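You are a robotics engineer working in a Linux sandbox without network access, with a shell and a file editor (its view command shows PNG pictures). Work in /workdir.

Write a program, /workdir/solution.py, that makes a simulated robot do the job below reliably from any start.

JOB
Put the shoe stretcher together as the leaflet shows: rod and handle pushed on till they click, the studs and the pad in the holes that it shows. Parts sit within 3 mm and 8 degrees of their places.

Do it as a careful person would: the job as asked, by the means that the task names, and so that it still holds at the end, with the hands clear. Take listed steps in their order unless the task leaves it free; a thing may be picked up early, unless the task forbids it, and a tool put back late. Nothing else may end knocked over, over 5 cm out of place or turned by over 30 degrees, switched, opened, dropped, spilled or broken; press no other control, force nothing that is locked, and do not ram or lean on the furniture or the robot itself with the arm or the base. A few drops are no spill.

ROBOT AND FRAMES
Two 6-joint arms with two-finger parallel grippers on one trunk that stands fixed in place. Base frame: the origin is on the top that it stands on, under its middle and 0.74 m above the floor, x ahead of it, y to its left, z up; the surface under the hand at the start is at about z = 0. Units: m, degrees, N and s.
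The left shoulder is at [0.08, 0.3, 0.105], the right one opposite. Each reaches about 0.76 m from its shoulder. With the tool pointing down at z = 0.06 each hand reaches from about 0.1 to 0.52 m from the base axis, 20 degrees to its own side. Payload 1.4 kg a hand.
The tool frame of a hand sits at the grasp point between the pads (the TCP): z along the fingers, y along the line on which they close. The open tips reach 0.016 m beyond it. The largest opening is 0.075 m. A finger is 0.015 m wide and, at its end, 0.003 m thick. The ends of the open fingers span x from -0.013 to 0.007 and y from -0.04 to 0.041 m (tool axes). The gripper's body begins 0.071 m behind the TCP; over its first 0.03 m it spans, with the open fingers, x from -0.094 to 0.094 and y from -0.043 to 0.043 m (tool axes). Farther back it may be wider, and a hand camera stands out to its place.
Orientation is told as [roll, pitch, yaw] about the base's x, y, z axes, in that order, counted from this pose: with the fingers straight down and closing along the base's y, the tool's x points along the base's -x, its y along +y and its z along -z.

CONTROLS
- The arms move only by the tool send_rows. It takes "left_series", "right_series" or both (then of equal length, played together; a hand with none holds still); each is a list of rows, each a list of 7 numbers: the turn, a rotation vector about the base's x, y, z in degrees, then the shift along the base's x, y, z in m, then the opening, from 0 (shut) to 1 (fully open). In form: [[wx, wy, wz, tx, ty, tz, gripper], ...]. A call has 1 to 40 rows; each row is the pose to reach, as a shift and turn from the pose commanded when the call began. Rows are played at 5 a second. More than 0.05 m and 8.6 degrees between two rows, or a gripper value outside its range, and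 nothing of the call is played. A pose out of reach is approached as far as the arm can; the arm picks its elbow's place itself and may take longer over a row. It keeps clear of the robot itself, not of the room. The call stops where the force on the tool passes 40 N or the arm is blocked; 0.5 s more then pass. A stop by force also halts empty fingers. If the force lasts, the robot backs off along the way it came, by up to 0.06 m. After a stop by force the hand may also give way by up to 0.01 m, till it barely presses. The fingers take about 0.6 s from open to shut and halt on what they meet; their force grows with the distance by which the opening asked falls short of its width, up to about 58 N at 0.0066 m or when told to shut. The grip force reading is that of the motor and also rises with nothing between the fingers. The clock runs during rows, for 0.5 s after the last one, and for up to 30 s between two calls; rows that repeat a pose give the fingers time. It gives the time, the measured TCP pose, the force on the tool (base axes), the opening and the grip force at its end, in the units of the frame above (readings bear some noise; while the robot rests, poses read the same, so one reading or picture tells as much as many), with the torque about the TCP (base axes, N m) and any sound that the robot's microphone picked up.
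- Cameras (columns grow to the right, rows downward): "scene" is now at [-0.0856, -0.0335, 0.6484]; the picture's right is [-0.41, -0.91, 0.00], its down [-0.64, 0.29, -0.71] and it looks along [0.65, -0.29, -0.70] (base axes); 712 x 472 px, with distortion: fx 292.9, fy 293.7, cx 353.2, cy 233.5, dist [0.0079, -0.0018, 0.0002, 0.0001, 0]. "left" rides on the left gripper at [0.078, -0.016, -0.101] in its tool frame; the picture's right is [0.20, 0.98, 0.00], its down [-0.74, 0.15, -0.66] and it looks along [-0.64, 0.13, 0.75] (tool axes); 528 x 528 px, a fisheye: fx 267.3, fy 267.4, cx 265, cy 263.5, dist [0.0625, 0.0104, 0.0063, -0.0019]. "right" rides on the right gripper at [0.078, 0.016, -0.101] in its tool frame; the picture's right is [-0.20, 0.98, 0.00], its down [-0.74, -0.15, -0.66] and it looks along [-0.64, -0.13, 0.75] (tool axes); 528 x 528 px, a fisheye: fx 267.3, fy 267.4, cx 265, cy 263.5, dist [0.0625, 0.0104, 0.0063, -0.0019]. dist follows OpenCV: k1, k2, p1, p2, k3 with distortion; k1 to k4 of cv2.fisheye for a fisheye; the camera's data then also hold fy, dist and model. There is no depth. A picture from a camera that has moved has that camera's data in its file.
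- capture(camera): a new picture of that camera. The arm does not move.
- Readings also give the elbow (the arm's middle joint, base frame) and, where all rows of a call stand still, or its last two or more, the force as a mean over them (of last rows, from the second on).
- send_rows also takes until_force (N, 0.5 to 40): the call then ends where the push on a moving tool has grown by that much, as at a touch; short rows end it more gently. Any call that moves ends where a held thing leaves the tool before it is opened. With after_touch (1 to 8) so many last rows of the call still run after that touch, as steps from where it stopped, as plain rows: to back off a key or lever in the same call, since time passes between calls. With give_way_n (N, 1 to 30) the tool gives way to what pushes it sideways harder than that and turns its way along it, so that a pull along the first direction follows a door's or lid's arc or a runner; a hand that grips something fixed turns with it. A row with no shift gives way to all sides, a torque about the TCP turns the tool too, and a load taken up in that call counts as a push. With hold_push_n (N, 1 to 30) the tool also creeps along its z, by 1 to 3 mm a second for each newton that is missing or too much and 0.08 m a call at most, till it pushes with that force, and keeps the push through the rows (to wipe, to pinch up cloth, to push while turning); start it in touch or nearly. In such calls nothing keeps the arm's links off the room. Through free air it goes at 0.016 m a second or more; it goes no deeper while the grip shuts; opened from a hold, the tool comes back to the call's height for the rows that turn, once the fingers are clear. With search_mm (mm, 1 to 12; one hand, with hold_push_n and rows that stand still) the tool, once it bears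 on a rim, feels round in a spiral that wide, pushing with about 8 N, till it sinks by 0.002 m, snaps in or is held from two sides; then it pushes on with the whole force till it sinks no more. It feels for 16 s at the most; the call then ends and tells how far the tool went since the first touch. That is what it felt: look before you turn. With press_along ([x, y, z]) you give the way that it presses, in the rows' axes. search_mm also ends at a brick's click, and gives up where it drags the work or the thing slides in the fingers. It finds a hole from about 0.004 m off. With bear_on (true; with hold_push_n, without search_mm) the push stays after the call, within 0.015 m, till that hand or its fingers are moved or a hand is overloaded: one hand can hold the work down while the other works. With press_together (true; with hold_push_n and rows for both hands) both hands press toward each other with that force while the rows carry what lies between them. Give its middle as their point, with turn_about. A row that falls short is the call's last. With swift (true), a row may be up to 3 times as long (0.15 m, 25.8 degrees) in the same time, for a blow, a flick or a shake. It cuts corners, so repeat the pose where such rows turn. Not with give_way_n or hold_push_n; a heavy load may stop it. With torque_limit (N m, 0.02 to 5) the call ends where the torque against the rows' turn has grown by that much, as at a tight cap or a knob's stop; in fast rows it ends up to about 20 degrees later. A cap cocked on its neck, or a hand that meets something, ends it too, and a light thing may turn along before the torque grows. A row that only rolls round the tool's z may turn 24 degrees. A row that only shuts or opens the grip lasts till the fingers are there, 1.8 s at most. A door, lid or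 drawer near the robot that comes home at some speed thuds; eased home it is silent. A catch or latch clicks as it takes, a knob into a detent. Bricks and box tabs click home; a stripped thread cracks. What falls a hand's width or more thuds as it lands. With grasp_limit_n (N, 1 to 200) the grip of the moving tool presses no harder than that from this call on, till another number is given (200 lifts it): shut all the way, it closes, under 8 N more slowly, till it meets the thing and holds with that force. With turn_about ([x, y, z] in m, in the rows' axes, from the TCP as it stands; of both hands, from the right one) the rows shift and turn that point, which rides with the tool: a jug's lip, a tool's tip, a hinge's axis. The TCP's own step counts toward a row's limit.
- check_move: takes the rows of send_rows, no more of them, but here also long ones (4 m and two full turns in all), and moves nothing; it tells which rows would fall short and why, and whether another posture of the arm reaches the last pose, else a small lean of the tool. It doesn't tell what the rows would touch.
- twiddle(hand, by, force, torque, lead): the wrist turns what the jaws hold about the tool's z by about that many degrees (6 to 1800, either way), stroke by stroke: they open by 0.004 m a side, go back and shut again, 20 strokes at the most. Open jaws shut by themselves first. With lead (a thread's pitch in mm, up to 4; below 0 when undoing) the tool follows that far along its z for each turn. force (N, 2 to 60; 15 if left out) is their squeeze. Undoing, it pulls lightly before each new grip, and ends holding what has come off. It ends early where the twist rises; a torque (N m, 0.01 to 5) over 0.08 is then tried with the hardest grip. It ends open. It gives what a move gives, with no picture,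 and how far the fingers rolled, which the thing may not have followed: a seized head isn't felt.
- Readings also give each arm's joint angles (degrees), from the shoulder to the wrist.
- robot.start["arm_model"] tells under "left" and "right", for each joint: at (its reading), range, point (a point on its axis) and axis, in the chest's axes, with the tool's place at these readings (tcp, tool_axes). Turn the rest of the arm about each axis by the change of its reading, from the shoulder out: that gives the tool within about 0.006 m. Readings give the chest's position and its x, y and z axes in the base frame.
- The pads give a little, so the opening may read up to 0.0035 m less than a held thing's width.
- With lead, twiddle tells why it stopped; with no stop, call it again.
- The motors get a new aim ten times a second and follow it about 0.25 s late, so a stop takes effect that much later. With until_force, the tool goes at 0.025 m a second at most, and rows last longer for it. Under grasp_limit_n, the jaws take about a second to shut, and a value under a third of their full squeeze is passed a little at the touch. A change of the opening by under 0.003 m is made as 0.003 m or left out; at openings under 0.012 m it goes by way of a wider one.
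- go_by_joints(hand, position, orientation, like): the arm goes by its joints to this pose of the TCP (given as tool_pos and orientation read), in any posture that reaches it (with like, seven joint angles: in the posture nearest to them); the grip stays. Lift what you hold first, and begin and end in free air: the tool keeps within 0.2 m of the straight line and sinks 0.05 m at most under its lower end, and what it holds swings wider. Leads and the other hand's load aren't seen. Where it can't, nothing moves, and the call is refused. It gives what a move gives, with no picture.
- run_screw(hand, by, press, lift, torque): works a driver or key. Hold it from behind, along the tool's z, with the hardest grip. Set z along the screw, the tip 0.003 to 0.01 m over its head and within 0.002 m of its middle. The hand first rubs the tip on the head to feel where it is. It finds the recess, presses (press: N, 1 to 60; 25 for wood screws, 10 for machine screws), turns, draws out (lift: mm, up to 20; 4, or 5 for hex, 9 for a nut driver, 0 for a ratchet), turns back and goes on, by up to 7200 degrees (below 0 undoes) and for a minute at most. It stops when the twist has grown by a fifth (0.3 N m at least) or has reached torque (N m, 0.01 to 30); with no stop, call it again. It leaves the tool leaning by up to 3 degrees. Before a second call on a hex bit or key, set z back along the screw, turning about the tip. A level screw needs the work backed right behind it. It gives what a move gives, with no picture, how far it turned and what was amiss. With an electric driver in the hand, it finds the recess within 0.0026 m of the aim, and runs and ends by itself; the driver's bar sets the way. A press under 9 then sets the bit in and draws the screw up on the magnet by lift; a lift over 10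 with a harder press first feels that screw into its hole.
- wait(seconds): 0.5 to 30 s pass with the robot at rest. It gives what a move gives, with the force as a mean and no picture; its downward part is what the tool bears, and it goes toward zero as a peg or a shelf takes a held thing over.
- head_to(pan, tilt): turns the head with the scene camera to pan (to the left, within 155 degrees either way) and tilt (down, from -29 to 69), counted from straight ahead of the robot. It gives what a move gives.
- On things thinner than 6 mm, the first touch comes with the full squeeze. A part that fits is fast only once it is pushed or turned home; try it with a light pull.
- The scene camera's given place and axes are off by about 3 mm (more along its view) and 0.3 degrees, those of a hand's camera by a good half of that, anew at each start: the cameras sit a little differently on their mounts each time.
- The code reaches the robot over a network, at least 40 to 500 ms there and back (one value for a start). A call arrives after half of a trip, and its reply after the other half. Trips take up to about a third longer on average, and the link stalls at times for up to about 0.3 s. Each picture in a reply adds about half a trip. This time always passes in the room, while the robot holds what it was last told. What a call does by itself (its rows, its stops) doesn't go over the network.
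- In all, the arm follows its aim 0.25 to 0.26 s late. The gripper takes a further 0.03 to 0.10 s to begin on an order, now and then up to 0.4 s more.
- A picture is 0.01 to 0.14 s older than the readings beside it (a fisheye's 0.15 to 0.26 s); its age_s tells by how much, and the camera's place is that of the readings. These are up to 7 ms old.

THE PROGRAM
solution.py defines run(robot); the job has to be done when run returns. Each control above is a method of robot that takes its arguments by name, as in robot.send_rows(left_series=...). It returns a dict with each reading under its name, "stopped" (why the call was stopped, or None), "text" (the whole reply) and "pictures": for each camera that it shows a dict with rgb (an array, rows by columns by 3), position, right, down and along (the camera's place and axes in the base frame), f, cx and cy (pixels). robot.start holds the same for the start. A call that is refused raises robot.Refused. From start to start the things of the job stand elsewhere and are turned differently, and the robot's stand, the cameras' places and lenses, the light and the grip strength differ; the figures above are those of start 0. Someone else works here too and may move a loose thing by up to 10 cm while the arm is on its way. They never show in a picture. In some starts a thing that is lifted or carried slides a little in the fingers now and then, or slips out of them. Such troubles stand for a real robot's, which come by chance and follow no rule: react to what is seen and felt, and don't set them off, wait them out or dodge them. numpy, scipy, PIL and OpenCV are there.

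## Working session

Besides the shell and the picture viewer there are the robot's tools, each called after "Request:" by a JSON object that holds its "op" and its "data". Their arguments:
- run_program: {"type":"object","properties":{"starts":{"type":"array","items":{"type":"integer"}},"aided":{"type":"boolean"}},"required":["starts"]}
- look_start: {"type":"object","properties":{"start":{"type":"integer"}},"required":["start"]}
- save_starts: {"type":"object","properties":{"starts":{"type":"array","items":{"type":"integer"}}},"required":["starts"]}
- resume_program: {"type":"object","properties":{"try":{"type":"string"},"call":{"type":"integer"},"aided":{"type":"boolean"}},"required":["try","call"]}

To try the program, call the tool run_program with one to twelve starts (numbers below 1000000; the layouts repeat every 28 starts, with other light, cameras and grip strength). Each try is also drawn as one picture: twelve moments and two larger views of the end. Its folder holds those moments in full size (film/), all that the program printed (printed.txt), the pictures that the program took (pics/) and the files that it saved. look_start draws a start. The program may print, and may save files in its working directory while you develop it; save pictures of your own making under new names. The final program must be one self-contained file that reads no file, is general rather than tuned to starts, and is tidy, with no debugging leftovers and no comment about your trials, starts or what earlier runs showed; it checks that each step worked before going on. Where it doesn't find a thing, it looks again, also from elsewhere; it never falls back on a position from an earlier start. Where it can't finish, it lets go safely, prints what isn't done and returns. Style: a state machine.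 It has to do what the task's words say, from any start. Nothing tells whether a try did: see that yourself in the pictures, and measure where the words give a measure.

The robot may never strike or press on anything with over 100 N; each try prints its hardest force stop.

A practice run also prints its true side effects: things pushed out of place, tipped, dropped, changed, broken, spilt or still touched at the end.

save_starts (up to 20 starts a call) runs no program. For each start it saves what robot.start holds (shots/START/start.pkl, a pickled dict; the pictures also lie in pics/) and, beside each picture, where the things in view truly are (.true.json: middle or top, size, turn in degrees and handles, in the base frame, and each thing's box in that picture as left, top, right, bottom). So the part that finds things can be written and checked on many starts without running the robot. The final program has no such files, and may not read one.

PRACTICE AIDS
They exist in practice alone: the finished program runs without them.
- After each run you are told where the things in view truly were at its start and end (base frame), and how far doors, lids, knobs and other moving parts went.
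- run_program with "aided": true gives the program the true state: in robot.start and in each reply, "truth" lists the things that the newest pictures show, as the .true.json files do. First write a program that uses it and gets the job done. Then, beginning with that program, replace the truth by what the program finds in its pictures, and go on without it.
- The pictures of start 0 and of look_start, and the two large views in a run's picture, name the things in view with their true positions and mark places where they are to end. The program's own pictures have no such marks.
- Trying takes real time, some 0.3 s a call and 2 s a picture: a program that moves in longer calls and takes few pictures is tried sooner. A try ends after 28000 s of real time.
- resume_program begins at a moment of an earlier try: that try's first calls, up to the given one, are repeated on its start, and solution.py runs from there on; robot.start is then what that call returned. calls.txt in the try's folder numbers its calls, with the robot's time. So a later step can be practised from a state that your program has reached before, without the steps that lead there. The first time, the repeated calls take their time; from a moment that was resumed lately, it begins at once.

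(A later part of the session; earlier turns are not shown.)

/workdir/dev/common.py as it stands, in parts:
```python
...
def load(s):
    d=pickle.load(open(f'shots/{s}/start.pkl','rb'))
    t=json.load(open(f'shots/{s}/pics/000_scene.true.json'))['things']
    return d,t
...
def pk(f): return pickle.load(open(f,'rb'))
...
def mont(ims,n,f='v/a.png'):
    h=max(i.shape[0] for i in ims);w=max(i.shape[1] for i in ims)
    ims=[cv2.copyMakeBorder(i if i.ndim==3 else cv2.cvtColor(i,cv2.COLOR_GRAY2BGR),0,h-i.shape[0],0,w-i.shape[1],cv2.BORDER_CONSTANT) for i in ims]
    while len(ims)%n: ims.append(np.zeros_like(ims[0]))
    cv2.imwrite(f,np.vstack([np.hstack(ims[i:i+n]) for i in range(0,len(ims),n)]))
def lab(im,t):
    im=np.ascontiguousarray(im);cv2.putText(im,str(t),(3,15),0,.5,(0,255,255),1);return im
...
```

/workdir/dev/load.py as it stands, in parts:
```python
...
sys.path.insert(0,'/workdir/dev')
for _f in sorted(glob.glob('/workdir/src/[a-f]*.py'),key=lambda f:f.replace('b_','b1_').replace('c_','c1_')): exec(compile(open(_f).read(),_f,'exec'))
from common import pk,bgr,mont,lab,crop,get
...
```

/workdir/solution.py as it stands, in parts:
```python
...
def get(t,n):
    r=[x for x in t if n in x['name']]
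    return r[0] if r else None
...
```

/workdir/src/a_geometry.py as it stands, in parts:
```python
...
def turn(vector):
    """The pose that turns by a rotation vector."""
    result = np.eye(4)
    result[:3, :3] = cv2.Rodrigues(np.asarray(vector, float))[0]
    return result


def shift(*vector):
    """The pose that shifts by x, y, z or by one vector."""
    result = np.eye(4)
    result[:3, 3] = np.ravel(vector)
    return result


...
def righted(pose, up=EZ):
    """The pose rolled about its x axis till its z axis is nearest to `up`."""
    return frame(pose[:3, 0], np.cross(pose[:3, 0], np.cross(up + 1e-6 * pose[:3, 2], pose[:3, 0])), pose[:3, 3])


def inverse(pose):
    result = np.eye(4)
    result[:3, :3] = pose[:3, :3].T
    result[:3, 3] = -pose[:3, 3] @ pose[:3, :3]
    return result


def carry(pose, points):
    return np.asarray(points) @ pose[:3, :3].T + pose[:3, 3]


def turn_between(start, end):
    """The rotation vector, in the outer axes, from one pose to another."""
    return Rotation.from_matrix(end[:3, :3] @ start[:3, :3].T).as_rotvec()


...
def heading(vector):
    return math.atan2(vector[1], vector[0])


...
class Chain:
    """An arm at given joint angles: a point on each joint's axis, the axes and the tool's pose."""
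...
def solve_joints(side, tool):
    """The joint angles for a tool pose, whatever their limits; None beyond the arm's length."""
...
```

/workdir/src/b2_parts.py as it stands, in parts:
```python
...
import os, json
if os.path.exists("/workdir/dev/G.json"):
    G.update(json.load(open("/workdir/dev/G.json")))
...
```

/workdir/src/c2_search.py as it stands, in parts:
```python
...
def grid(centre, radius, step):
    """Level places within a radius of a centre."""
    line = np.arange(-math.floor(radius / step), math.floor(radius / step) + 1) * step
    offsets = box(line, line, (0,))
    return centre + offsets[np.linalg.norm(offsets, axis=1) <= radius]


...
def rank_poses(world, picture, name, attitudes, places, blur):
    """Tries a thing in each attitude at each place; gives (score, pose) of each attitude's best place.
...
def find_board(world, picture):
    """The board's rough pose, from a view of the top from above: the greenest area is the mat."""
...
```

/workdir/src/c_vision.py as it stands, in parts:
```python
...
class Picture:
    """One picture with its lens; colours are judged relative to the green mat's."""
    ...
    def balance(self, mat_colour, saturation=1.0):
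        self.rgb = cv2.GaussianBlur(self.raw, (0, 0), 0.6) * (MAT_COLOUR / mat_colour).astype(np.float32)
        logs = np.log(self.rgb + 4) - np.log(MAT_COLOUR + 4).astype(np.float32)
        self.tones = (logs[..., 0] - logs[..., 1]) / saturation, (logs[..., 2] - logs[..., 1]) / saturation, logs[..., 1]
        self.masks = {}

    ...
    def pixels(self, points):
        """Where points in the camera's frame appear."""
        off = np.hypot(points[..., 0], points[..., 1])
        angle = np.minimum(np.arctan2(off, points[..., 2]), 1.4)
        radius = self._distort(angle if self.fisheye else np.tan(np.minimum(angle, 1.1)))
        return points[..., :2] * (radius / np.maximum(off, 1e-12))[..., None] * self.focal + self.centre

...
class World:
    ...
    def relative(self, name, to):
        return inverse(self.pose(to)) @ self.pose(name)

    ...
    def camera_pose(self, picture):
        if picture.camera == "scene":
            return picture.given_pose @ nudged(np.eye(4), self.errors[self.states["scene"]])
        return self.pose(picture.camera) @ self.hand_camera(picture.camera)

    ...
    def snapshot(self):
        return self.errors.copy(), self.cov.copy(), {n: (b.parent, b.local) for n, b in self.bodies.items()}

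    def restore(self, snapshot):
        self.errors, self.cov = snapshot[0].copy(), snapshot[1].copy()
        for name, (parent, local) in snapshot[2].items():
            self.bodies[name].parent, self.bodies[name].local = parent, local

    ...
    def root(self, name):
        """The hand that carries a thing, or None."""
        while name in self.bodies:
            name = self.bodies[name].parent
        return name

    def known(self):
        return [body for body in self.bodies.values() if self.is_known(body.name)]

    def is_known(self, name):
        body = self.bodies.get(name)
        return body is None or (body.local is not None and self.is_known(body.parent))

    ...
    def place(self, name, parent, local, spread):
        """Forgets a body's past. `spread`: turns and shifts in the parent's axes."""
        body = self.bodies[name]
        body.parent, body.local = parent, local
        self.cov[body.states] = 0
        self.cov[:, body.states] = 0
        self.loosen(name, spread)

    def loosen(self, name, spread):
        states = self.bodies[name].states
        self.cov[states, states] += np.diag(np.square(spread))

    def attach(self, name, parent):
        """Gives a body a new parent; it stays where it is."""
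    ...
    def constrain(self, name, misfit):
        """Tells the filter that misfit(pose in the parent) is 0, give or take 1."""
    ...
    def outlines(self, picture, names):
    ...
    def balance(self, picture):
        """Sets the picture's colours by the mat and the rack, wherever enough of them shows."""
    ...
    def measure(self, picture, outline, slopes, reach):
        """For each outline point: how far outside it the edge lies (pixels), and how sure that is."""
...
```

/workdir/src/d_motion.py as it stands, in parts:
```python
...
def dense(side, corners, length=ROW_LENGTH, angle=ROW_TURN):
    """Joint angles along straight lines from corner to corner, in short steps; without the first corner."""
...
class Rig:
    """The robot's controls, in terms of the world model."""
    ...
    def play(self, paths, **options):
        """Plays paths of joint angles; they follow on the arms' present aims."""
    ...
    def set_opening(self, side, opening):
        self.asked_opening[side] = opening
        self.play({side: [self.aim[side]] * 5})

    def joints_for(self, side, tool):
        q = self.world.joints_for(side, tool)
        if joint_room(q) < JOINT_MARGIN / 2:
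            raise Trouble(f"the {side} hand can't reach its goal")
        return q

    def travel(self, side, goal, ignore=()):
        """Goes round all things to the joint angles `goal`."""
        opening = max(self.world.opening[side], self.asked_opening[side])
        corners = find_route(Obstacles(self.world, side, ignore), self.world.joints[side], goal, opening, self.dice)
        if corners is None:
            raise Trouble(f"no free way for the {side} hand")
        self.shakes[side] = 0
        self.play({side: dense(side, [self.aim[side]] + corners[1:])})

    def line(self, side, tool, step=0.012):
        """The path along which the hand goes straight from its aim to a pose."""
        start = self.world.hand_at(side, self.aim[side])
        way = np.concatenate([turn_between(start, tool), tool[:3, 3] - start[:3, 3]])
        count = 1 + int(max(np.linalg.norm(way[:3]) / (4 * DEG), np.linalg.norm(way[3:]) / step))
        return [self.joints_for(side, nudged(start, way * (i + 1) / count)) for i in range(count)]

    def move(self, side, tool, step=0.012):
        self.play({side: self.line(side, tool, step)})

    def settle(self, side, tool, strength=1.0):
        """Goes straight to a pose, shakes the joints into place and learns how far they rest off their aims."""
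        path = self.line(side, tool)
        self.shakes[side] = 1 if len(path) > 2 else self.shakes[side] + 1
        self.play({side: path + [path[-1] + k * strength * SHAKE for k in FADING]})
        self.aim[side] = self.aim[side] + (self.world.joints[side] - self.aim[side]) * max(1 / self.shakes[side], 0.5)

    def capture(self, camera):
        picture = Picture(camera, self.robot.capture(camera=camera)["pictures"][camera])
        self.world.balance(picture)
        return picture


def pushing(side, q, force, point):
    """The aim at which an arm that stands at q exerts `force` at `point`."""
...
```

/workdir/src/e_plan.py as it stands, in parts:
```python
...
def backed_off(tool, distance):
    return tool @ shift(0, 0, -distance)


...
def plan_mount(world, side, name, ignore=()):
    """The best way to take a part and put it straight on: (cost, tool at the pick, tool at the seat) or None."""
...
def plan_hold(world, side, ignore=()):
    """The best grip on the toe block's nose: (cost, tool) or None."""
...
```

```bash
cd /workdir && cat > dev/build.py <<'E'
import sys,glob
order=sorted(glob.glob('/workdir/src/[a-f]*.py'),key=lambda f:f.replace('b_','b1_').replace('c_','c1_'))
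text=''.join(open(f).read() for f in order)
for extra in sys.argv[1:]:
    text+='\n\n'+open('/workdir/dev/'+extra+'.py').read()
open('/workdir/solution.py','w').write(text)
compile(text,'solution.py','exec')
print(len(text.splitlines()),'lines')
E
cat > dev/hooks.py <<'E'
# ---- dev hooks
import pickle, time, os, sys, traceback
np.set_printoptions(suppress=True, linewidth=200, precision=1)
DEV = dict(n=0, calls=0, truth=[], save=True)
TRUE_NAME = dict(toe='toe block', heel='heel block', rod='stretcher rod', spacer='spacer', handle='handle', pad='instep pad', stud1='stud', stud2='stud', stud3='stud', rack='rack')
CENTRE = dict(toe=(-.076, 0, -.002), heel=(.0273, 0, -.001), rod=(.0715, 0, 0), spacer=(.02, 0, 0), handle=(.0165, 0, 0), pad=(-.0005, 0, 0), stud1=(-.001, 0, 0), stud2=(-.001, 0, 0), stud3=(-.001, 0, 0), rack=(0, 0, .012))
def true_centre(w, name):
    c = carry(w.pose(name), CENTRE[name])
    t = [np.array(x['centre']) for x in DEV['truth'] if TRUE_NAME[name] in x['name']]
    return (c, min(t, key=lambda p: np.linalg.norm(p - c))) if t else (c, None)
def truth_err(w, name, ref='toe'):
    c, t = true_centre(w, name)
    if t is None: return 'n/a'
    R = w.pose('toe')[:3, :3]
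    return str((c - t) @ R * 1e3)
def overlay(w, pic, k=2):
    im = cv2.resize(np.ascontiguousarray(pic.raw[..., ::-1].astype(np.uint8)), None, fx=k, fy=k, interpolation=cv2.INTER_CUBIC)
    cam = w.camera_pose(pic)
    for o in w.outlines(pic, [b.name for b in w.known()] + ['left', 'right']):
        off, sure = w.measure(pic, o, np.zeros((len(o.points), len(w.cov))), 2.5)
        for p, a, s in zip(pic.pixels(carry(inverse(cam), o.points)), off, sure):
            cv2.circle(im, tuple(int(round(v * k + (k - 1) / 2)) for v in p), 1 if k > 1 else 0, (0, 255, 0) if s > 0 and abs(a) < 1 else (0, 255, 255) if s > 0 else (0, 0, 255), -1)
    return im[::-1, ::-1] if pic.fisheye else im
class Spy:
    def __init__(s, robot):
        s.r = robot; s.start = robot.start; s.Refused = robot.Refused
        DEV['truth'] = robot.start.get('truth', [])
    def __getattr__(s, name):
        def f(**k):
            DEV['calls'] += 1
            r = getattr(s.r, name)(**k)
            if r.get('truth'): DEV['truth'] = r['truth']; DEV['truth_call'] = DEV['calls']
            if name != 'capture':
                odd = [l for l in r['text'].splitlines() if not l.startswith(('clock', 'left_', 'right_', 'chest', 'head', 'truth'))]
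                if odd or r['stopped']: print('   [%d] %s stopped=%s %s' % (DEV['calls'], name, r['stopped'], ' | '.join(odd)[:400]), [k for k in r if not k.startswith(('left_', 'right_', 'chest', 'head', 'clock', 'text', 'stopped', 'pictures', 'truth'))])
            else: DEV['last_capture'] = r
            return r
        return f
_look = Job.look
def look(self, camera, *a, **k):
    before = pickle.dumps((self.world.snapshot(), dict(self.world.joints), dict(self.world.opening), dict(self.world.colours)))
    r = _look(self, camera, *a, **k)
    DEV['n'] += 1
    print('  look %d [%d] %s' % (DEV['n'], DEV['calls'], camera), ' '.join('%s %.2f/%d' % (n, *v) for n, v in r.items() if v[1] > 5))
    if DEV['save']:
        cv2.imwrite('o%03d.jpg' % DEV['n'], overlay(self.world, self.picture), [1, 85])
        pickle.dump(dict(before=before, after=self.world.snapshot(), joints=dict(self.world.joints), mount=self.world.mount, camera=camera, reply=DEV['last_capture']), open('p%03d.pkl' % DEV['n'], 'wb'))
    return r
Job.look = look
def checkpoint(job, tag):
    w = job.world
    state = dict(snap=w.snapshot(), joints=w.joints, opening=w.opening, mount=w.mount, colours=w.colours,
                 rig={k: v for k, v in job.rig.__dict__.items() if k not in ('robot', 'world', 'reply')},
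                 job={k: v for k, v in job.__dict__.items() if k not in ('rig', 'world', 'picture') and not callable(v)}, calls=DEV['calls'], n=DEV['n'])
    pickle.dump(state, open('ck_%s.pkl' % tag, 'wb'))
    print('CHECKPOINT', tag, 'call', DEV['calls'])
def resumed(robot, path):
    state = pickle.load(open(path, 'rb'))
    spy = Spy(robot)
    spy.start = dict(robot.start, pictures=pickle.load(open('/workdir/shots/0/start.pkl', 'rb'))['pictures'])
    first = pickle.load(open('/workdir/shots/0/start.pkl', 'rb'))
    spy.start = dict(first, **{k: v for k, v in spy.start.items() if k != 'pictures'})
    job = Job(spy); w = job.world
    w.restore(state['snap']); w.joints, w.opening, w.mount, w.colours = state['joints'], state['opening'], state['mount'], state['colours']
    job.rig.__dict__.update(state['rig']); job.__dict__.update(state['job'])
    DEV.update(calls=state['calls'], n=state['n'])
    return job
E
cat > src/f_job.py <<'E'


# ---------------------------------------------------------------- the job

FLAT = np.array([0.1 * DEG, 0.1 * DEG, 1 * DEG, 1 * MM, 1 * MM, 0.1 * MM])
ON_RACK = {"rod": shift(-0.086, -0.009, 0.0237), "spacer": shift(0.115, -0.009, 0.0262), "handle": shift(0.222, 0.015, 0.0252),
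           "stud1": shift(-0.1644, -0.03, 0.0237) @ UP, "stud2": shift(-0.2124, -0.03, 0.0237) @ UP,
           "stud3": shift(-0.2604, -0.03, 0.0237) @ UP, "pad": shift(-0.2353, 0.03, 0.0237) @ UP}


def spread(degrees, millimetres):
    return np.concatenate([np.broadcast_to(degrees, 3) * DEG, np.broadcast_to(millimetres, 3) * MM])


class Job:
    def __init__(self, robot):
        self.rig = Rig(robot)
        self.world = self.rig.world
        self.picture = None
        self.holder = None

    def look(self, camera):
        self.picture = self.rig.capture(camera)
        names = [body.name for body in self.world.known()]
        if camera in SIDES and camera != self.holder and all(self.world.root(name) != camera for name in names):
            names.append(camera)
        return self.world.fit(self.picture, names, (40, 24, 14, 8, 4, 2.5, 2.5))

    def survey(self):
        world = self.world
        picture = self.rig.capture("scene")
        world.place("board", None, find_board(world, picture), spread([0, 0, 3], [10, 10, 0]))
        world.balance(picture)
        world.place("rack", "board", shift(0, -0.09, 0), 2 * FLAT)
        world.place("toe", "board", shift(-0.068, 0.04, 0.024), 3 * FLAT)
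        for name, pose in ON_RACK.items():
            world.place(name, "rack", pose, spread(0.7, [1, 0.5, 0.4]))
        world.fit(picture, ["board", "rack", "toe"])
        board = world.pose("board")
        ranked = rank_poses(world, picture, "leaflet", [turn(EZ * (heading(board[:3, 0]) + a * DEG)) for a in range(-12, 13, 3)],
                            grid(carry(board, [0, 0.3, -0.009]), 0.08, 0.008), 0.012)
        world.place("leaflet", None, ranked[0][1], spread([0, 0, 2], [6, 6, 0]))
        ranked = rank_poses(world, picture, "heel", [turn(EZ * a * DEG) @ shift(-0.0275, 0, 0.024) for a in range(0, 360, 15)],
                            grid(carry(board, [0.25, 0.06, 0]), 0.09, 0.004), 0.004)
        world.place("heel", None, ranked[0][1], FLAT * [1, 1, 15, 5, 5, 1])
        self.look("scene")

    def miss(self, side, goal):
        return carry(inverse(goal), self.world.pose(side)[:3, 3])

    def approach(self, side, goal, tolerance=1.0 * MM):
        """Brings the open hand to a pose that the function `goal` tells anew after each look."""
        rig = self.rig
        rig.travel(side, rig.joints_for(side, backed_off(goal(), HOVER)))
        self.look(side)
        rig.move(side, backed_off(goal(), 0.035))
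        self.look(side)
        rig.settle(side, backed_off(goal(), 0.018))
        self.look(side)
        for attempt in range(4):
            rig.settle(side, goal(), 0.7)
            self.look(side)
            print("   approach miss", self.miss(side, goal()) / MM, turn_between(goal(), self.world.pose(side)) / DEG)
            if np.linalg.norm(self.miss(side, goal())) < tolerance:
                break

    def hold_toe(self, side):
        plan = plan_hold(self.world, side)
        grip = inverse(self.world.pose("toe")) @ plan[1]
        self.approach(side, lambda: self.world.pose("toe") @ grip, 2 * MM)
        self.rig.set_opening(side, 0)
        self.holder = side
        self.world.loosen("toe", 2 * FLAT)
        self.look(side)

    def lying(self, name):
        return self.world.pose(name) if PARTS[name].standing else righted(self.world.pose(name))

    def pick(self, side, name, tool):
        world, rig, part = self.world, self.rig, PARTS[name]
        grip = inverse(self.lying(name)) @ tool
        rig.set_opening(side, min(part.width + 0.018, MAX_OPENING))
        self.approach(side, lambda: self.lying(name) @ grip)
        rig.set_opening(side, 0)
        print("   closed", world.opening[side], rig.reply[side + "_grasp_force"])
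        world.attach(name, side)
        world.loosen(name, spread([2, 0.7, 4], [0.4, 2, 0.4]))
        station = part.stations[0] * EX
        world.constrain(name, lambda pose: np.array([carry(pose, station)[1] / (0.2 * MM), pose[1, 0] / (0.5 * DEG)]))
        rig.move(side, shift(0.03 * EZ) @ world.pose(side), 0.008)
        world.loosen("rack", FLAT)
        world.loosen(name, spread(0.5, 0.2))
        self.look(side)
E
python3 - <<'E'
p='/workdir/src/d_motion.py'
s=open(p).read()
s=s.replace("""        self.play({side: dense(side, [self.aim[side]] + corners[1:])})
""","""        self.play({side: dense(side, [self.aim[side]] + corners[1:]) + [goal] * 3})
""")
s=s.replace("""        self.play({side: self.line(side, tool, step)})
""","""        path = self.line(side, tool, step)
        self.play({side: path + path[-1:] * 2})
""")
s=s.replace("""        picture = Picture(camera, self.robot.capture(camera=camera)["pictures"][camera])
""","""        picture = Picture(camera, self.robot.capture(camera=camera)["pictures"][camera])
        if camera in SIDES:
            q = solve_joints(camera, picture.given_pose @ inverse(self.world.mount[camera]))
            moved = np.linalg.norm(Chain(camera, q).tool[:3, 3] - Chain(camera, self.world.joints[camera]).tool[:3, 3])
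            if moved > 0.4 * MM: print("   moved since reading", moved / MM)
""")
open(p,'w').write(s)
E
cat > dev/x1.py <<'E'
def seat_error(w, name):
    rel = inverse(w.pose('toe') @ PARTS[name].seat) @ w.pose(name)
    return 'at %s tilt %s' % (rel[:3, 3] / MM, rel[1:3, 0] / DEG)
def run(robot):
    job = Job(Spy(robot)); w = job.world; rig = job.rig
    job.survey()
    print({n: truth_err(w, n) for n in ('toe', 'heel', 'rod')})
    job.hold_toe('left')
    print('hold', w.opening['left'], truth_err(w, 'toe'))
    checkpoint(job, 'held')
    cost, pick, mount = plan_mount(w, 'right', 'rod')
    grip = inverse(w.pose('toe') @ PARTS['rod'].seat) @ mount
    job.pick('right', 'rod', pick)
    print('rod', truth_err(w, 'rod'), w.relative('rod', 'right')[:3, 3] / MM)
    checkpoint(job, 'picked')
    def goal(x, z=0):
        seat = w.pose('toe') @ PARTS['rod'].seat @ shift(x, 0, z)
        tool = seat @ grip
        rod = tool @ w.relative('rod', 'right')
        fix = turn(np.cross(rod[:3, 0], seat[:3, 0]))
        return shift(seat[:3, 3]) @ fix @ shift(-rod[:3, 3]) @ tool
    rig.travel('right', rig.joints_for('right', goal(.04, .025)))
    job.look('right'); job.look('left')
    print(seat_error(w, 'rod'), truth_err(w, 'rod'), truth_err(w, 'toe'))
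    for i in range(3):
        rig.settle('right', goal(.030))
        job.look('right'); job.look('left')
        print(seat_error(w, 'rod'), truth_err(w, 'rod'), truth_err(w, 'toe'))
    checkpoint(job, 'aligned')
    for x in (.022, .014, .006, -.002):
        rig.move('right', goal(x), .003)
        w.loosen('toe', .5 * FLAT); w.loosen('rod', spread(.3, .2))
        job.look('right')
        print(x, seat_error(w, 'rod'), truth_err(w, 'rod'), truth_err(w, 'toe'), rig.reply['right_ft_force'])
    checkpoint(job, 'entered')
E
python3 dev/build.py hooks x1
```

```text
1387 lines
```

Request:
{"op": "run_program", "data": {"starts": [6], "aided": true}}

```text
start 6: the program crashed; ended at 1 s after 1 calls; force stops 0; side effects: none; picture: runs/010_start6/film.png
truly, at the start (base frame, m): stretcher toe block middle [0.351, -0.082, 0.031], turned 127.0 degrees; length spacer middle [0.45, -0.378, 0.035], turned -45.0 degrees; stretcher heel block middle [0.65, -0.306, 0.032], turned 9.0 degrees; bunion stud middle [0.156, -0.113, 0.032], turned -45.0 degrees; bunion stud middle [0.19, -0.147, 0.032], turned -45.0 degrees; bunion stud middle [0.223, -0.181, 0.032], turned -45.0 degrees; instep pad middle [0.216, -0.088, 0.032], turned -45.0 degrees; stretcher rod middle [0.344, -0.272, 0.033], turned -135.0 degrees; parts rack middle [0.361, -0.276, 0.021], turned -45.0 degrees; shoe stretcher project board middle [0.424, -0.212, 0.005], turned -45.0 degrees; shoe stretcher leaflet middle [0.611, -0.002, 0.133], turned -45.0 degrees
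truly, at the end (base frame, m): stretcher toe block middle [0.351, -0.082, 0.031], turned 127.0 degrees; length spacer middle [0.45, -0.378, 0.035], turned -45.0 degrees; stretcher heel block middle [0.65, -0.306, 0.032], turned 9.0 degrees; bunion stud middle [0.156, -0.113, 0.032], turned -45.0 degrees; bunion stud middle [0.19, -0.147, 0.032], turned -45.0 degrees; bunion stud middle [0.223, -0.181, 0.032], turned -45.0 degrees; instep pad middle [0.216, -0.088, 0.032], turned -45.0 degrees; stretcher rod middle [0.344, -0.272, 0.033], turned -135.0 degrees; parts rack middle [0.361, -0.276, 0.021], turned -45.0 degrees; shoe stretcher project board middle [0.424, -0.212, 0.005], turned -45.0 degrees; shoe stretcher leaflet middle [0.611, -0.002, 0.133], turned -45.0 degrees
Traceback (most recent call last):
  File "solution.py", line 1358, in run
    job.survey()
    ~~~~~~~~~~^^
  File "solution.py", line 1219, in survey
    picture = self.rig.capture("scene")
  File "solution.py", line 1042, in capture
    self.world.balance(picture)
    ~~~~~~~~~~~~~~~~~~^^^^^^^^^
  File "solution.py", line 729, in balance
    colours = self.colours_on(picture, "board", (-0.27, 0.28), (-0.005, 0.14), 0.001)
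  File "solution.py", line 721, in colours_on
    points = carry(self.pose(name), box(np.arange(*xs, 0.012), np.arange(*ys, 0.012), (z,)))
                   ~~~~~~~~~^^^^^^
  File "solution.py", line 570, in pose
    return self.pose(self.bodies[name].parent) @ self.bodies[name].local
           ~~~~~~~~~~~~~~~~~~~~~~~~~~~~~~~~~~~~^~~~~~~~~~~~~~~~~~~~~~~~~
ValueError: matmul: Input operand 1 does not have enough dimensions (has 0, gufunc core with signature (n?,k),(k,m?)->(n?,m?) requires 1)
```

```bash
cd /workdir && python3 - <<'E'
p='/workdir/src/d_motion.py'
s=open(p).read()
s=s.replace("""        self.world.balance(picture)
        return picture""","""        if self.world.is_known("board"):
            self.world.balance(picture)
        return picture""")
open(p,'w').write(s)
E
python3 dev/build.py hooks x1
```

```text
1388 lines
```

Request:
{"op": "run_program", "data": {"starts": [6], "aided": true}}

```text
start 6: the program ran to its end; ended at 94 s after 50 calls; force stops 0; side effects: ss toe is still touched; ss rod is still touched; picture: runs/011_start6/film.png
truly, at the start (base frame, m): stretcher toe block middle [0.351, -0.082, 0.031], turned 127.0 degrees; length spacer middle [0.45, -0.378, 0.035], turned -45.0 degrees; stretcher heel block middle [0.65, -0.306, 0.032], turned 9.0 degrees; bunion stud middle [0.156, -0.113, 0.032], turned -45.0 degrees; bunion stud middle [0.19, -0.147, 0.032], turned -45.0 degrees; bunion stud middle [0.223, -0.181, 0.032], turned -45.0 degrees; instep pad middle [0.216, -0.088, 0.032], turned -45.0 degrees; stretcher rod middle [0.344, -0.272, 0.033], turned -135.0 degrees; parts rack middle [0.361, -0.276, 0.021], turned -45.0 degrees; shoe stretcher project board middle [0.424, -0.212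, 0.005], turned -45.0 degrees; shoe stretcher leaflet middle [0.611, -0.002, 0.133], turned -45.0 degrees
truly, at the end (base frame, m): stretcher toe block middle [0.364, -0.097, 0.031], turned -43.0 degrees; length spacer middle [0.45, -0.378, 0.035], turned -45.0 degrees; stretcher heel block middle [0.65, -0.306, 0.032], turned 9.0 degrees; bunion stud middle [0.156, -0.113, 0.032], turned -45.0 degrees; bunion stud middle [0.19, -0.147, 0.032], turned -45.0 degrees; bunion stud middle [0.224, -0.181, 0.032], turned -45.0 degrees; instep pad middle [0.216, -0.088, 0.032], turned -45.0 degrees; stretcher rod middle [0.469, -0.2, 0.037], turned -106.0 degrees; stretcher handle middle [0.54, -0.434, 0.034], turned 24.0 degrees; shoe stretcher project board middle [0.424, -0.212, 0.005], turned -45.0 degrees; parts rack middle [0.361, -0.276, 0.021], turned -45.0 degrees; shoe stretcher leaflet middle [0.611, -0.002, 0.133], turned -45.0 degrees
.96/112 heel 1.00/11 rod 0.51/111 spacer 0.84/43
   moved since reading 1.0963701687199165
  look 20 [39] left board 1.00/132 rack 0.17/53 leaflet 0.00/29 toe 0.68/60 spacer 0.76/17 handle 0.45/20 stud1 0.17/6 pad 0.86/58
at [30.3  1.4  0.8] tilt [0.1 0.1] [ 1.  -5.5 -2.3] [ 0.3 -5.2 -0.5]
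   [40] send_rows stopped=None right joints allow a turn about the tool's z of: [60.0, -180.0] ["right joints allow a turn about the tool's z of"]
   moved since reading 0.6249782318395379
  look 21 [41] right board 1.00/110 rack 0.00/52 leaflet 1.00/60 toe 0.98/105 heel 1.00/11 rod 0.57/110 spacer 0.84/43
   moved since reading 1.063022132682488
  look 22 [42] left board 1.00/132 rack 0.17/53 leaflet 0.00/29 toe 0.72/58 spacer 0.76/17 handle 0.50/20 stud1 0.17/6 pad 0.86/59
at [31.5  0.5  0.5] tilt [-0.   0.1] [ 0.9 -4.7 -2.7] [ 0.3 -5.2 -0.5]
CHECKPOINT aligned call 42
   [43] send_rows stopped=None right joints allow a turn about the tool's z of: [60.0, -180.0] ["right joints allow a turn about the tool's z of"]
   moved since reading 0.5925700128494225
  look 23 [44] right board 1.00/102 rack 0.00/50 leaflet 1.00/60 toe 0.71/73 heel 1.00/7 rod 0.50/111 spacer 0.85/41
0.022 at [23.  -1.1 -3.9] tilt [-0.1 -0.8] [ 0.6 -4.5 -3.2] [-0.1 -5.1 -0.5] [2.7, 0.8, -0.3]
   [45] send_rows stopped=None right joints allow a turn about the tool's z of: [60.0, -180.0] ["right joints allow a turn about the tool's z of"]
   moved since reading 0.6278254916330314
  look 24 [46] right board 1.00/103 rack 0.00/51 leaflet 1.00/61 toe 0.68/73 heel 1.00/10 rod 0.57/105 spacer 0.83/41
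0.014 at [21.1 -1.  -3.1] tilt [-0.5  0.2] [ 0.5 -5.3 -3.1] [-0.4 -5.3 -0.5] [3.9, -0.5, 0.3]
   [47] send_rows stopped=None right joints allow a turn about the tool's z of: [60.0, -180.0] ["right joints allow a turn about the tool's z of"]
   moved since reading 0.6229394925622309
  look 25 [48] right board 1.00/108 rack 0.00/51 leaflet 1.00/62 toe 0.70/71 heel 1.00/12 rod 0.52/103 spacer 0.88/40
0.006 at [21.1 -0.7 -3.4] tilt [-0.5  2. ] [ 0.3 -4.8 -3.2] [-0.5 -5.3 -0.5] [4.5, -1.6, 0.1]
   [49] send_rows stopped=None right joints allow a turn about the tool's z of: [50.0, -180.0] ["right joints allow a turn about the tool's z of"]
   moved since reading 0.4839345118540084
  look 26 [50] right board 1.00/106 rack 0.00/51 leaflet 1.00/61 toe 0.75/67 heel 0.95/19 rod 0.43/161 spacer 0.82/40
-0.002 at [21.2 -0.4 -3.6] tilt [-1.2  3.4] [ 0.2 -4.8 -3.6] [-0.6 -5.  -0.5] [6.1, -2.6, 0.5]
CHECKPOINT entered call 50
```

```bash
cd /workdir && sed -i "s/'head', 'truth'))\]/'head', 'truth', 'left joints allow', 'right joints allow'))]/" dev/hooks.py && grep -v "joints allow" runs/011_start6/printed.txt | head -90; cat > dev/m.py <<'E'
import sys,glob,cv2,numpy as np
sys.path.insert(0,'/workdir/dev')
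from common import mont,lab
run=glob.glob('/workdir/runs/%03d_*'%int(sys.argv[1]))[0]
ids=[int(a) for a in sys.argv[2:]]
n=1 if len(ids)==1 else 2 if len(ids)<=4 else 3 if len(ids)<=9 else 4
size={1:1056,2:800,3:560,4:420}[n]
ims=[]
for i in ids:
    im=cv2.imread(run+'/o%03d.jpg'%i);k=size/im.shape[1]
    ims.append(lab(cv2.resize(im,None,fx=k,fy=k,interpolation=cv2.INTER_AREA),i))
mont(ims,n,'/workdir/v/a.png')
E
python3 dev/m.py 11 2 7 21 26
```

```text
  look 1 [2] scene board 0.65/171 rack 1.00/59 leaflet 0.96/69 toe 1.00/63 heel 0.71/7 rod 0.85/41 spacer 0.70/10 stud1 1.00/9 stud2 1.00/10 stud3 1.00/10 pad 1.00/16
{'toe': '[ 3.1 -2.2 -0. ]', 'heel': '[ -0.2 -15.1   0. ]', 'rod': '[ 3.1 -3.9 -0.4]'}
   moved since reading 0.8275646689716639
  look 2 [4] left board 0.98/130 rack 0.07/45 leaflet 0.22/50 toe 0.85/102 heel 0.76/37 rod 0.67/42 spacer 1.00/6 stud1 1.00/20 stud2 0.91/23 pad 1.00/46 left 0.96/104
   moved since reading 0.937752755475465
  look 3 [6] left board 0.99/138 rack 0.00/40 leaflet 0.35/43 toe 0.79/145 heel 0.74/27 rod 0.68/37 stud1 0.90/21 stud2 0.76/25 pad 0.98/50 left 0.93/104
   moved since reading 0.9439365257066193
  look 4 [8] left board 0.98/133 rack 0.16/25 leaflet 0.17/36 toe 0.64/124 heel 1.00/18 rod 0.56/36 handle 0.50/6 stud1 0.62/13 stud2 0.44/16 pad 0.96/54 left 0.97/104
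   moved since reading 1.027003689648286
  look 5 [10] left board 1.00/126 rack 0.15/34 leaflet 0.10/30 toe 0.40/106 rod 0.54/35 handle 0.67/6 pad 0.79/58 left 0.97/104
   approach miss [ 1.  -0.  -0.7] [ 0.   0.  -0.3]
   moved since reading 1.0754198031670845
  look 6 [12] left board 1.00/132 rack 0.12/48 leaflet 0.15/27 toe 0.59/69 rod 0.65/48 spacer 0.78/18 handle 0.40/20 stud1 0.29/7 pad 0.84/58
hold 0.0 [-7.3 -3.6  0.7]
CHECKPOINT held call 12
   moved since reading 0.8272487518323505
  look 7 [15] right board 0.89/163 rack 0.95/110 leaflet 0.37/38 toe 0.96/56 heel 0.63/70 rod 0.70/99 spacer 0.89/19 right 0.98/88
  look 8 [17] right board 0.95/150 rack 0.95/110 leaflet 0.54/28 toe 1.00/54 heel 0.62/68 rod 0.75/114 spacer 0.76/21 right 0.99/87
   moved since reading 0.6214891322419777
  look 9 [19] right board 0.99/130 rack 1.00/101 leaflet 0.43/21 toe 1.00/50 heel 0.54/59 rod 0.65/124 spacer 0.90/21 right 0.95/87
   moved since reading 0.8956110755158132
  look 10 [21] right board 0.86/123 rack 1.00/102 leaflet 0.36/11 toe 1.00/35 heel 0.56/59 rod 0.55/141 spacer 0.73/15 right 0.76/87
   approach miss [-1.1  0.2  0.4] [-0.2  0.2 -0.1]
   moved since reading 0.9438119164418693
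  look 11 [23] right board 0.88/124 rack 1.00/101 leaflet 0.45/11 toe 1.00/35 heel 0.60/57 rod 0.58/140 spacer 0.67/15 right 0.85/87
   approach miss [-1.   0.2 -0. ] [-0.1 -0.1 -0.1]
   moved since reading 0.4428411980288912
  look 12 [25] right board 0.88/124 rack 1.00/102 leaflet 0.45/11 toe 1.00/36 heel 0.61/56 rod 0.57/139 spacer 0.71/14 right 0.82/87
   approach miss [ 1.  -0.3 -0.4] [ 0.1  0.3 -0.2]
  look 13 [27] right board 0.89/125 rack 1.00/102 leaflet 0.85/13 toe 1.00/37 heel 0.66/53 rod 0.55/137 spacer 0.47/15 right 0.78/88
   approach miss [ 2.  -0.2  0.3] [0.  0.2 0.5]
   closed 0.0068 49.8
   moved since reading 0.8538602768701645
  look 14 [30] right board 0.99/136 rack 1.00/109 leaflet 1.00/19 toe 1.00/49 heel 0.65/63 rod 0.61/109
rod [ 0.5 -5.4 -1.9] [80.9 -0.1 -5.5]
CHECKPOINT picked call 30
   moved since reading 0.6322931775172995
  look 15 [32] right board 1.00/105 rack 0.00/77 leaflet 1.00/57 heel 0.53/58 rod 0.55/109 spacer 0.84/43
   moved since reading 1.0589153405449534
  look 16 [33] left board 1.00/132 rack 0.17/52 leaflet 0.07/30 toe 0.74/57 spacer 0.82/17 handle 0.40/20 stud1 0.33/6 pad 0.84/58
at [44.5 -5.7 26.2] tilt [0.1 0.6] [ 0.4 -4.5 -1.9] [ 0.3 -5.2 -0.5]
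   moved since reading 0.6826998810301781
  look 17 [35] right board 1.00/102 rack 0.00/51 leaflet 1.00/58 toe 0.95/83 heel 1.00/11 rod 0.58/109 spacer 0.82/44
   moved since reading 1.1420693605315049
  look 18 [36] left board 1.00/132 rack 0.16/51 leaflet 0.00/29 toe 0.56/39 spacer 0.76/17 handle 0.50/20 stud1 0.17/6 pad 0.84/58
at [29.1 -1.4 -1.5] tilt [-0.3 -0.6] [ 1.3 -5.  -2.5] [ 0.2 -5.1 -0.5]
  look 19 [38] right board 1.00/110 rack 0.00/51 leaflet 1.00/61 toe 0.96/112 heel 1.00/11 rod 0.51/111 spacer 0.84/43
   moved since reading 1.0963701687199165
  look 20 [39] left board 1.00/132 rack 0.17/53 leaflet 0.00/29 toe 0.68/60 spacer 0.76/17 handle 0.45/20 stud1 0.17/6 pad 0.86/58
at [30.3  1.4  0.8] tilt [0.1 0.1] [ 1.  -5.5 -2.3] [ 0.3 -5.2 -0.5]
   moved since reading 0.6249782318395379
  look 21 [41] right board 1.00/110 rack 0.00/52 leaflet 1.00/60 toe 0.98/105 heel 1.00/11 rod 0.57/110 spacer 0.84/43
   moved since reading 1.063022132682488
  look 22 [42] left board 1.00/132 rack 0.17/53 leaflet 0.00/29 toe 0.72/58 spacer 0.76/17 handle 0.50/20 stud1 0.17/6 pad 0.86/59
at [31.5  0.5  0.5] tilt [-0.   0.1] [ 0.9 -4.7 -2.7] [ 0.3 -5.2 -0.5]
CHECKPOINT aligned call 42
   moved since reading 0.5925700128494225
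  look 23 [44] right board 1.00/102 rack 0.00/50 leaflet 1.00/60 toe 0.71/73 heel 1.00/7 rod 0.50/111 spacer 0.85/41
0.022 at [23.  -1.1 -3.9] tilt [-0.1 -0.8] [ 0.6 -4.5 -3.2] [-0.1 -5.1 -0.5] [2.7, 0.8, -0.3]
   moved since reading 0.6278254916330314
  look 24 [46] right board 1.00/103 rack 0.00/51 leaflet 1.00/61 toe 0.68/73 heel 1.00/10 rod 0.57/105 spacer 0.83/41
0.014 at [21.1 -1.  -3.1] tilt [-0.5  0.2] [ 0.5 -5.3 -3.1] [-0.4 -5.3 -0.5] [3.9, -0.5, 0.3]
   moved since reading 0.6229394925622309
  look 25 [48] right board 1.00/108 rack 0.00/51 leaflet 1.00/62 toe 0.70/71 heel 1.00/12 rod 0.52/103 spacer 0.88/40
0.006 at [21.1 -0.7 -3.4] tilt [-0.5  2. ] [ 0.3 -4.8 -3.2] [-0.5 -5.3 -0.5] [4.5, -1.6, 0.1]
   moved since reading 0.4839345118540084
  look 26 [50] right board 1.00/106 rack 0.00/51 leaflet 1.00/61 toe 0.75/67 heel 0.95/19 rod 0.43/161 spacer 0.82/40
-0.002 at [21.2 -0.4 -3.6] tilt [-1.2  3.4] [ 0.2 -4.8 -3.6] [-0.6 -5.  -0.5] [6.1, -2.6, 0.5]
CHECKPOINT entered call 50
```

View /workdir/v/a.png

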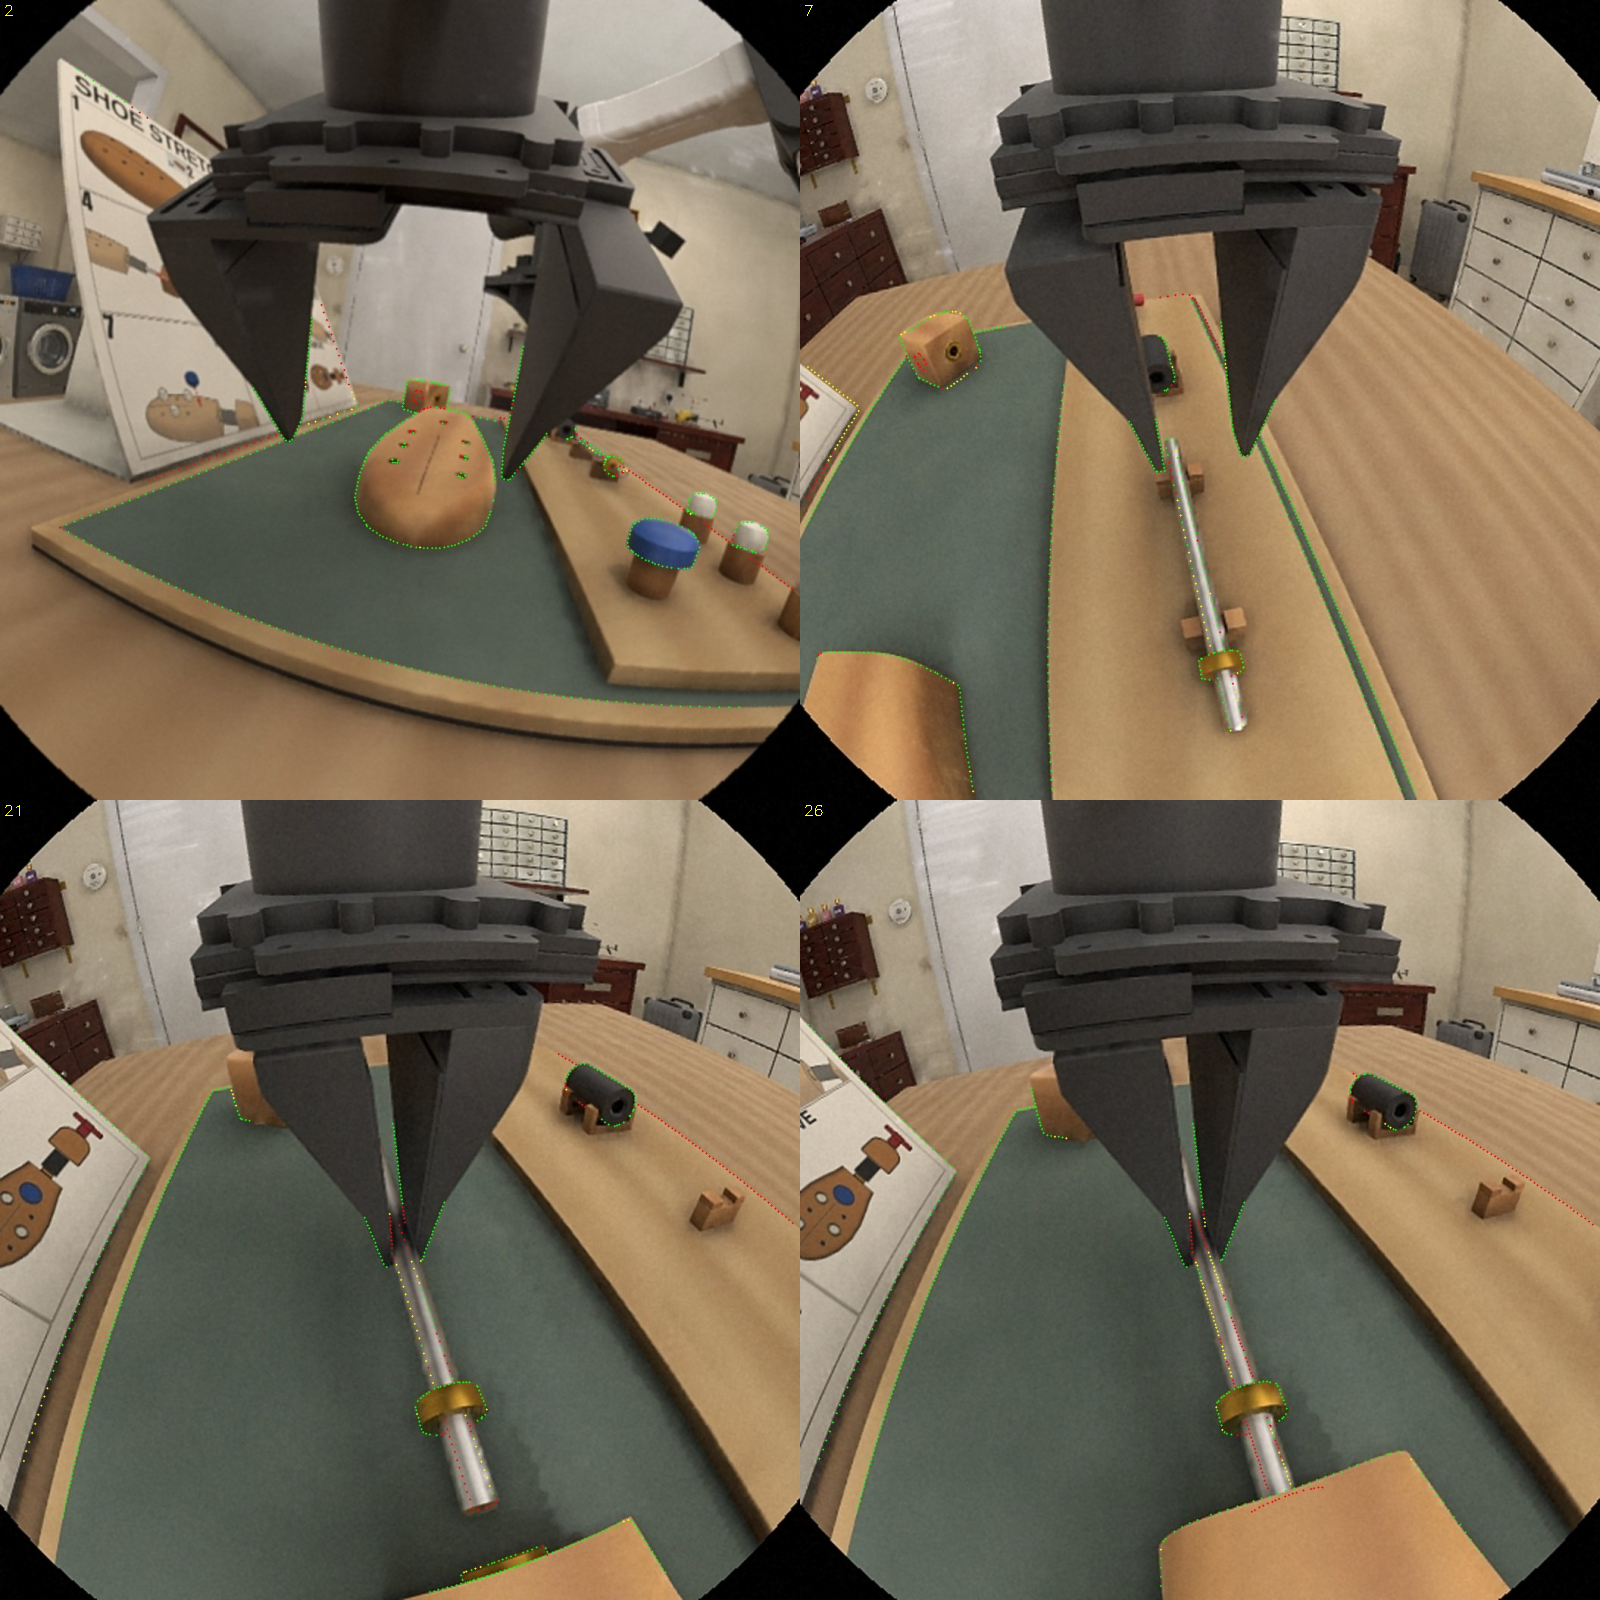

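```bash
cd /workdir && cat > dev/t20.py <<'E'
exec(open('dev/load.py').read())
for i in range(2,27):
    p=pk('runs/011_start6/p%03d.pkl'%i);c=p['camera'];d=p['reply']['pictures'][c]
    G_=Picture(c,d).given_pose;T=Chain(c,p['joints'][c]).tool
    M=inverse(T)@G_
    print(i,c,M[:3,3]*1e3,turn_between(p['mount'][c],M)/DEG,p['mount'][c][:3,3]*1e3,d['age_s'],[k for k in p['reply']])
E
python3 dev/t20.py
```

```text
2 left [  78.41  -16.05 -100.99] [0.07 0.07 0.07] [  78.36  -15.58 -100.45] 0.195 ['stopped', 'text', 'taken', 'truth', 'pictures']
3 left [  78.54  -16.24 -100.91] [0.05 0.01 0.05] [  78.36  -15.58 -100.45] 0.201 ['stopped', 'text', 'taken', 'truth', 'pictures']
4 left [  78.17  -15.93 -101.4 ] [0.05 0.09 0.04] [  78.36  -15.58 -100.45] 0.182 ['stopped', 'text', 'taken', 'truth', 'pictures']
5 left [  78.27  -15.9  -101.35] [0.1  0.03 0.07] [  78.36  -15.58 -100.45] 0.174 ['stopped', 'text', 'taken', 'truth', 'pictures']
6 left [  78.39  -16.02 -101.43] [0.05 0.03 0.02] [  78.36  -15.58 -100.45] 0.184 ['stopped', 'text', 'taken', 'truth', 'pictures']
7 right [  78.33   16.94 -100.96] [ 0.08 -0.06 -0.02] [  77.58   17.   -101.56] 0.185 ['stopped', 'text', 'taken', 'truth', 'pictures']
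8 right [  77.92   16.99 -101.43] [ 0.01 -0.02 -0.07] [  77.58   17.   -101.56] 0.169 ['stopped', 'text', 'taken', 'truth', 'pictures']
9 right [  78.19   16.94 -101.33] [ 0.05 -0.02 -0.02] [  77.58   17.   -101.56] 0.19 ['stopped', 'text', 'taken', 'truth', 'pictures']
10 right [  78.3    16.89 -101.08] [ 0.06  0.01 -0.  ] [  77.58   17.   -101.56] 0.168 ['stopped', 'text', 'taken', 'truth', 'pictures']
11 right [  78.47   16.75 -101.22] [-0.01 -0.01 -0.02] [  77.58   17.   -101.56] 0.165 ['stopped', 'text', 'taken', 'truth', 'pictures']
12 right [  77.9    16.77 -101.2 ] [ 0.07 -0.05 -0.07] [  77.58   17.   -101.56] 0.196 ['stopped', 'text', 'taken', 'truth', 'pictures']
13 right [  78.02   16.88 -101.28] [ 0.06 -0.08 -0.03] [  77.58   17.   -101.56] 0.196 ['stopped', 'text', 'taken', 'truth', 'pictures']
14 right [  78.36   16.64 -101.53] [ 0.06 -0.01 -0.04] [  77.58   17.   -101.56] 0.179 ['stopped', 'text', 'taken', 'truth', 'pictures']
15 right [  78.18   16.78 -101.37] [ 0.   -0.02 -0.  ] [  77.58   17.   -101.56] 0.179 ['stopped', 'text', 'taken', 'truth', 'pictures']
16 left [  78.39  -16.19 -101.4 ] [-0.05  0.05  0.01] [  78.36  -15.58 -100.45] 0.181 ['stopped', 'text', 'taken', 'truth', 'pictures']
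17 right [  78.3    16.74 -101.38] [ 0.04 -0.07 -0.02] [  77.58   17.   -101.56] 0.196 ['stopped', 'text', 'taken', 'truth', 'pictures']
18 left [  78.43  -16.27 -101.46] [-0.05  0.05  0.01] [  78.36  -15.58 -100.45] 0.202 ['stopped', 'text', 'taken', 'truth', 'pictures']
19 right [  77.87   16.95 -101.41] [-0.02  0.03 -0.01] [  77.58   17.   -101.56] 0.175 ['stopped', 'text', 'taken', 'truth', 'pictures']
20 left [  78.31  -16.19 -101.47] [-0.04  0.06  0.01] [  78.36  -15.58 -100.45] 0.188 ['stopped', 'text', 'taken', 'truth', 'pictures']
21 right [  78.12   16.67 -101.32] [ 0.08 -0.04 -0.06] [  77.58   17.   -101.56] 0.184 ['stopped', 'text', 'taken', 'truth', 'pictures']
22 left [  78.44  -16.13 -101.46] [-0.05  0.06  0.01] [  78.36  -15.58 -100.45] 0.187 ['stopped', 'text', 'taken', 'truth', 'pictures']
23 right [  78.25   16.89 -101.42] [ 0.05 -0.04 -0.08] [  77.58   17.   -101.56] 0.166 ['stopped', 'text', 'taken', 'truth', 'pictures']
24 right [  78.15   17.07 -101.46] [0.03 0.03 0.  ] [  77.58   17.   -101.56] 0.192 ['stopped', 'text', 'taken', 'truth', 'pictures']
25 right [  78.16   16.82 -101.48] [ 0.04 -0.   -0.01] [  77.58   17.   -101.56] 0.165 ['stopped', 'text', 'taken', 'truth', 'pictures']
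26 right [  78.02   16.83 -101.35] [ 0.04 -0.01 -0.05] [  77.58   17.   -101.56] 0.172 ['stopped', 'text', 'taken', 'truth', 'pictures']
```

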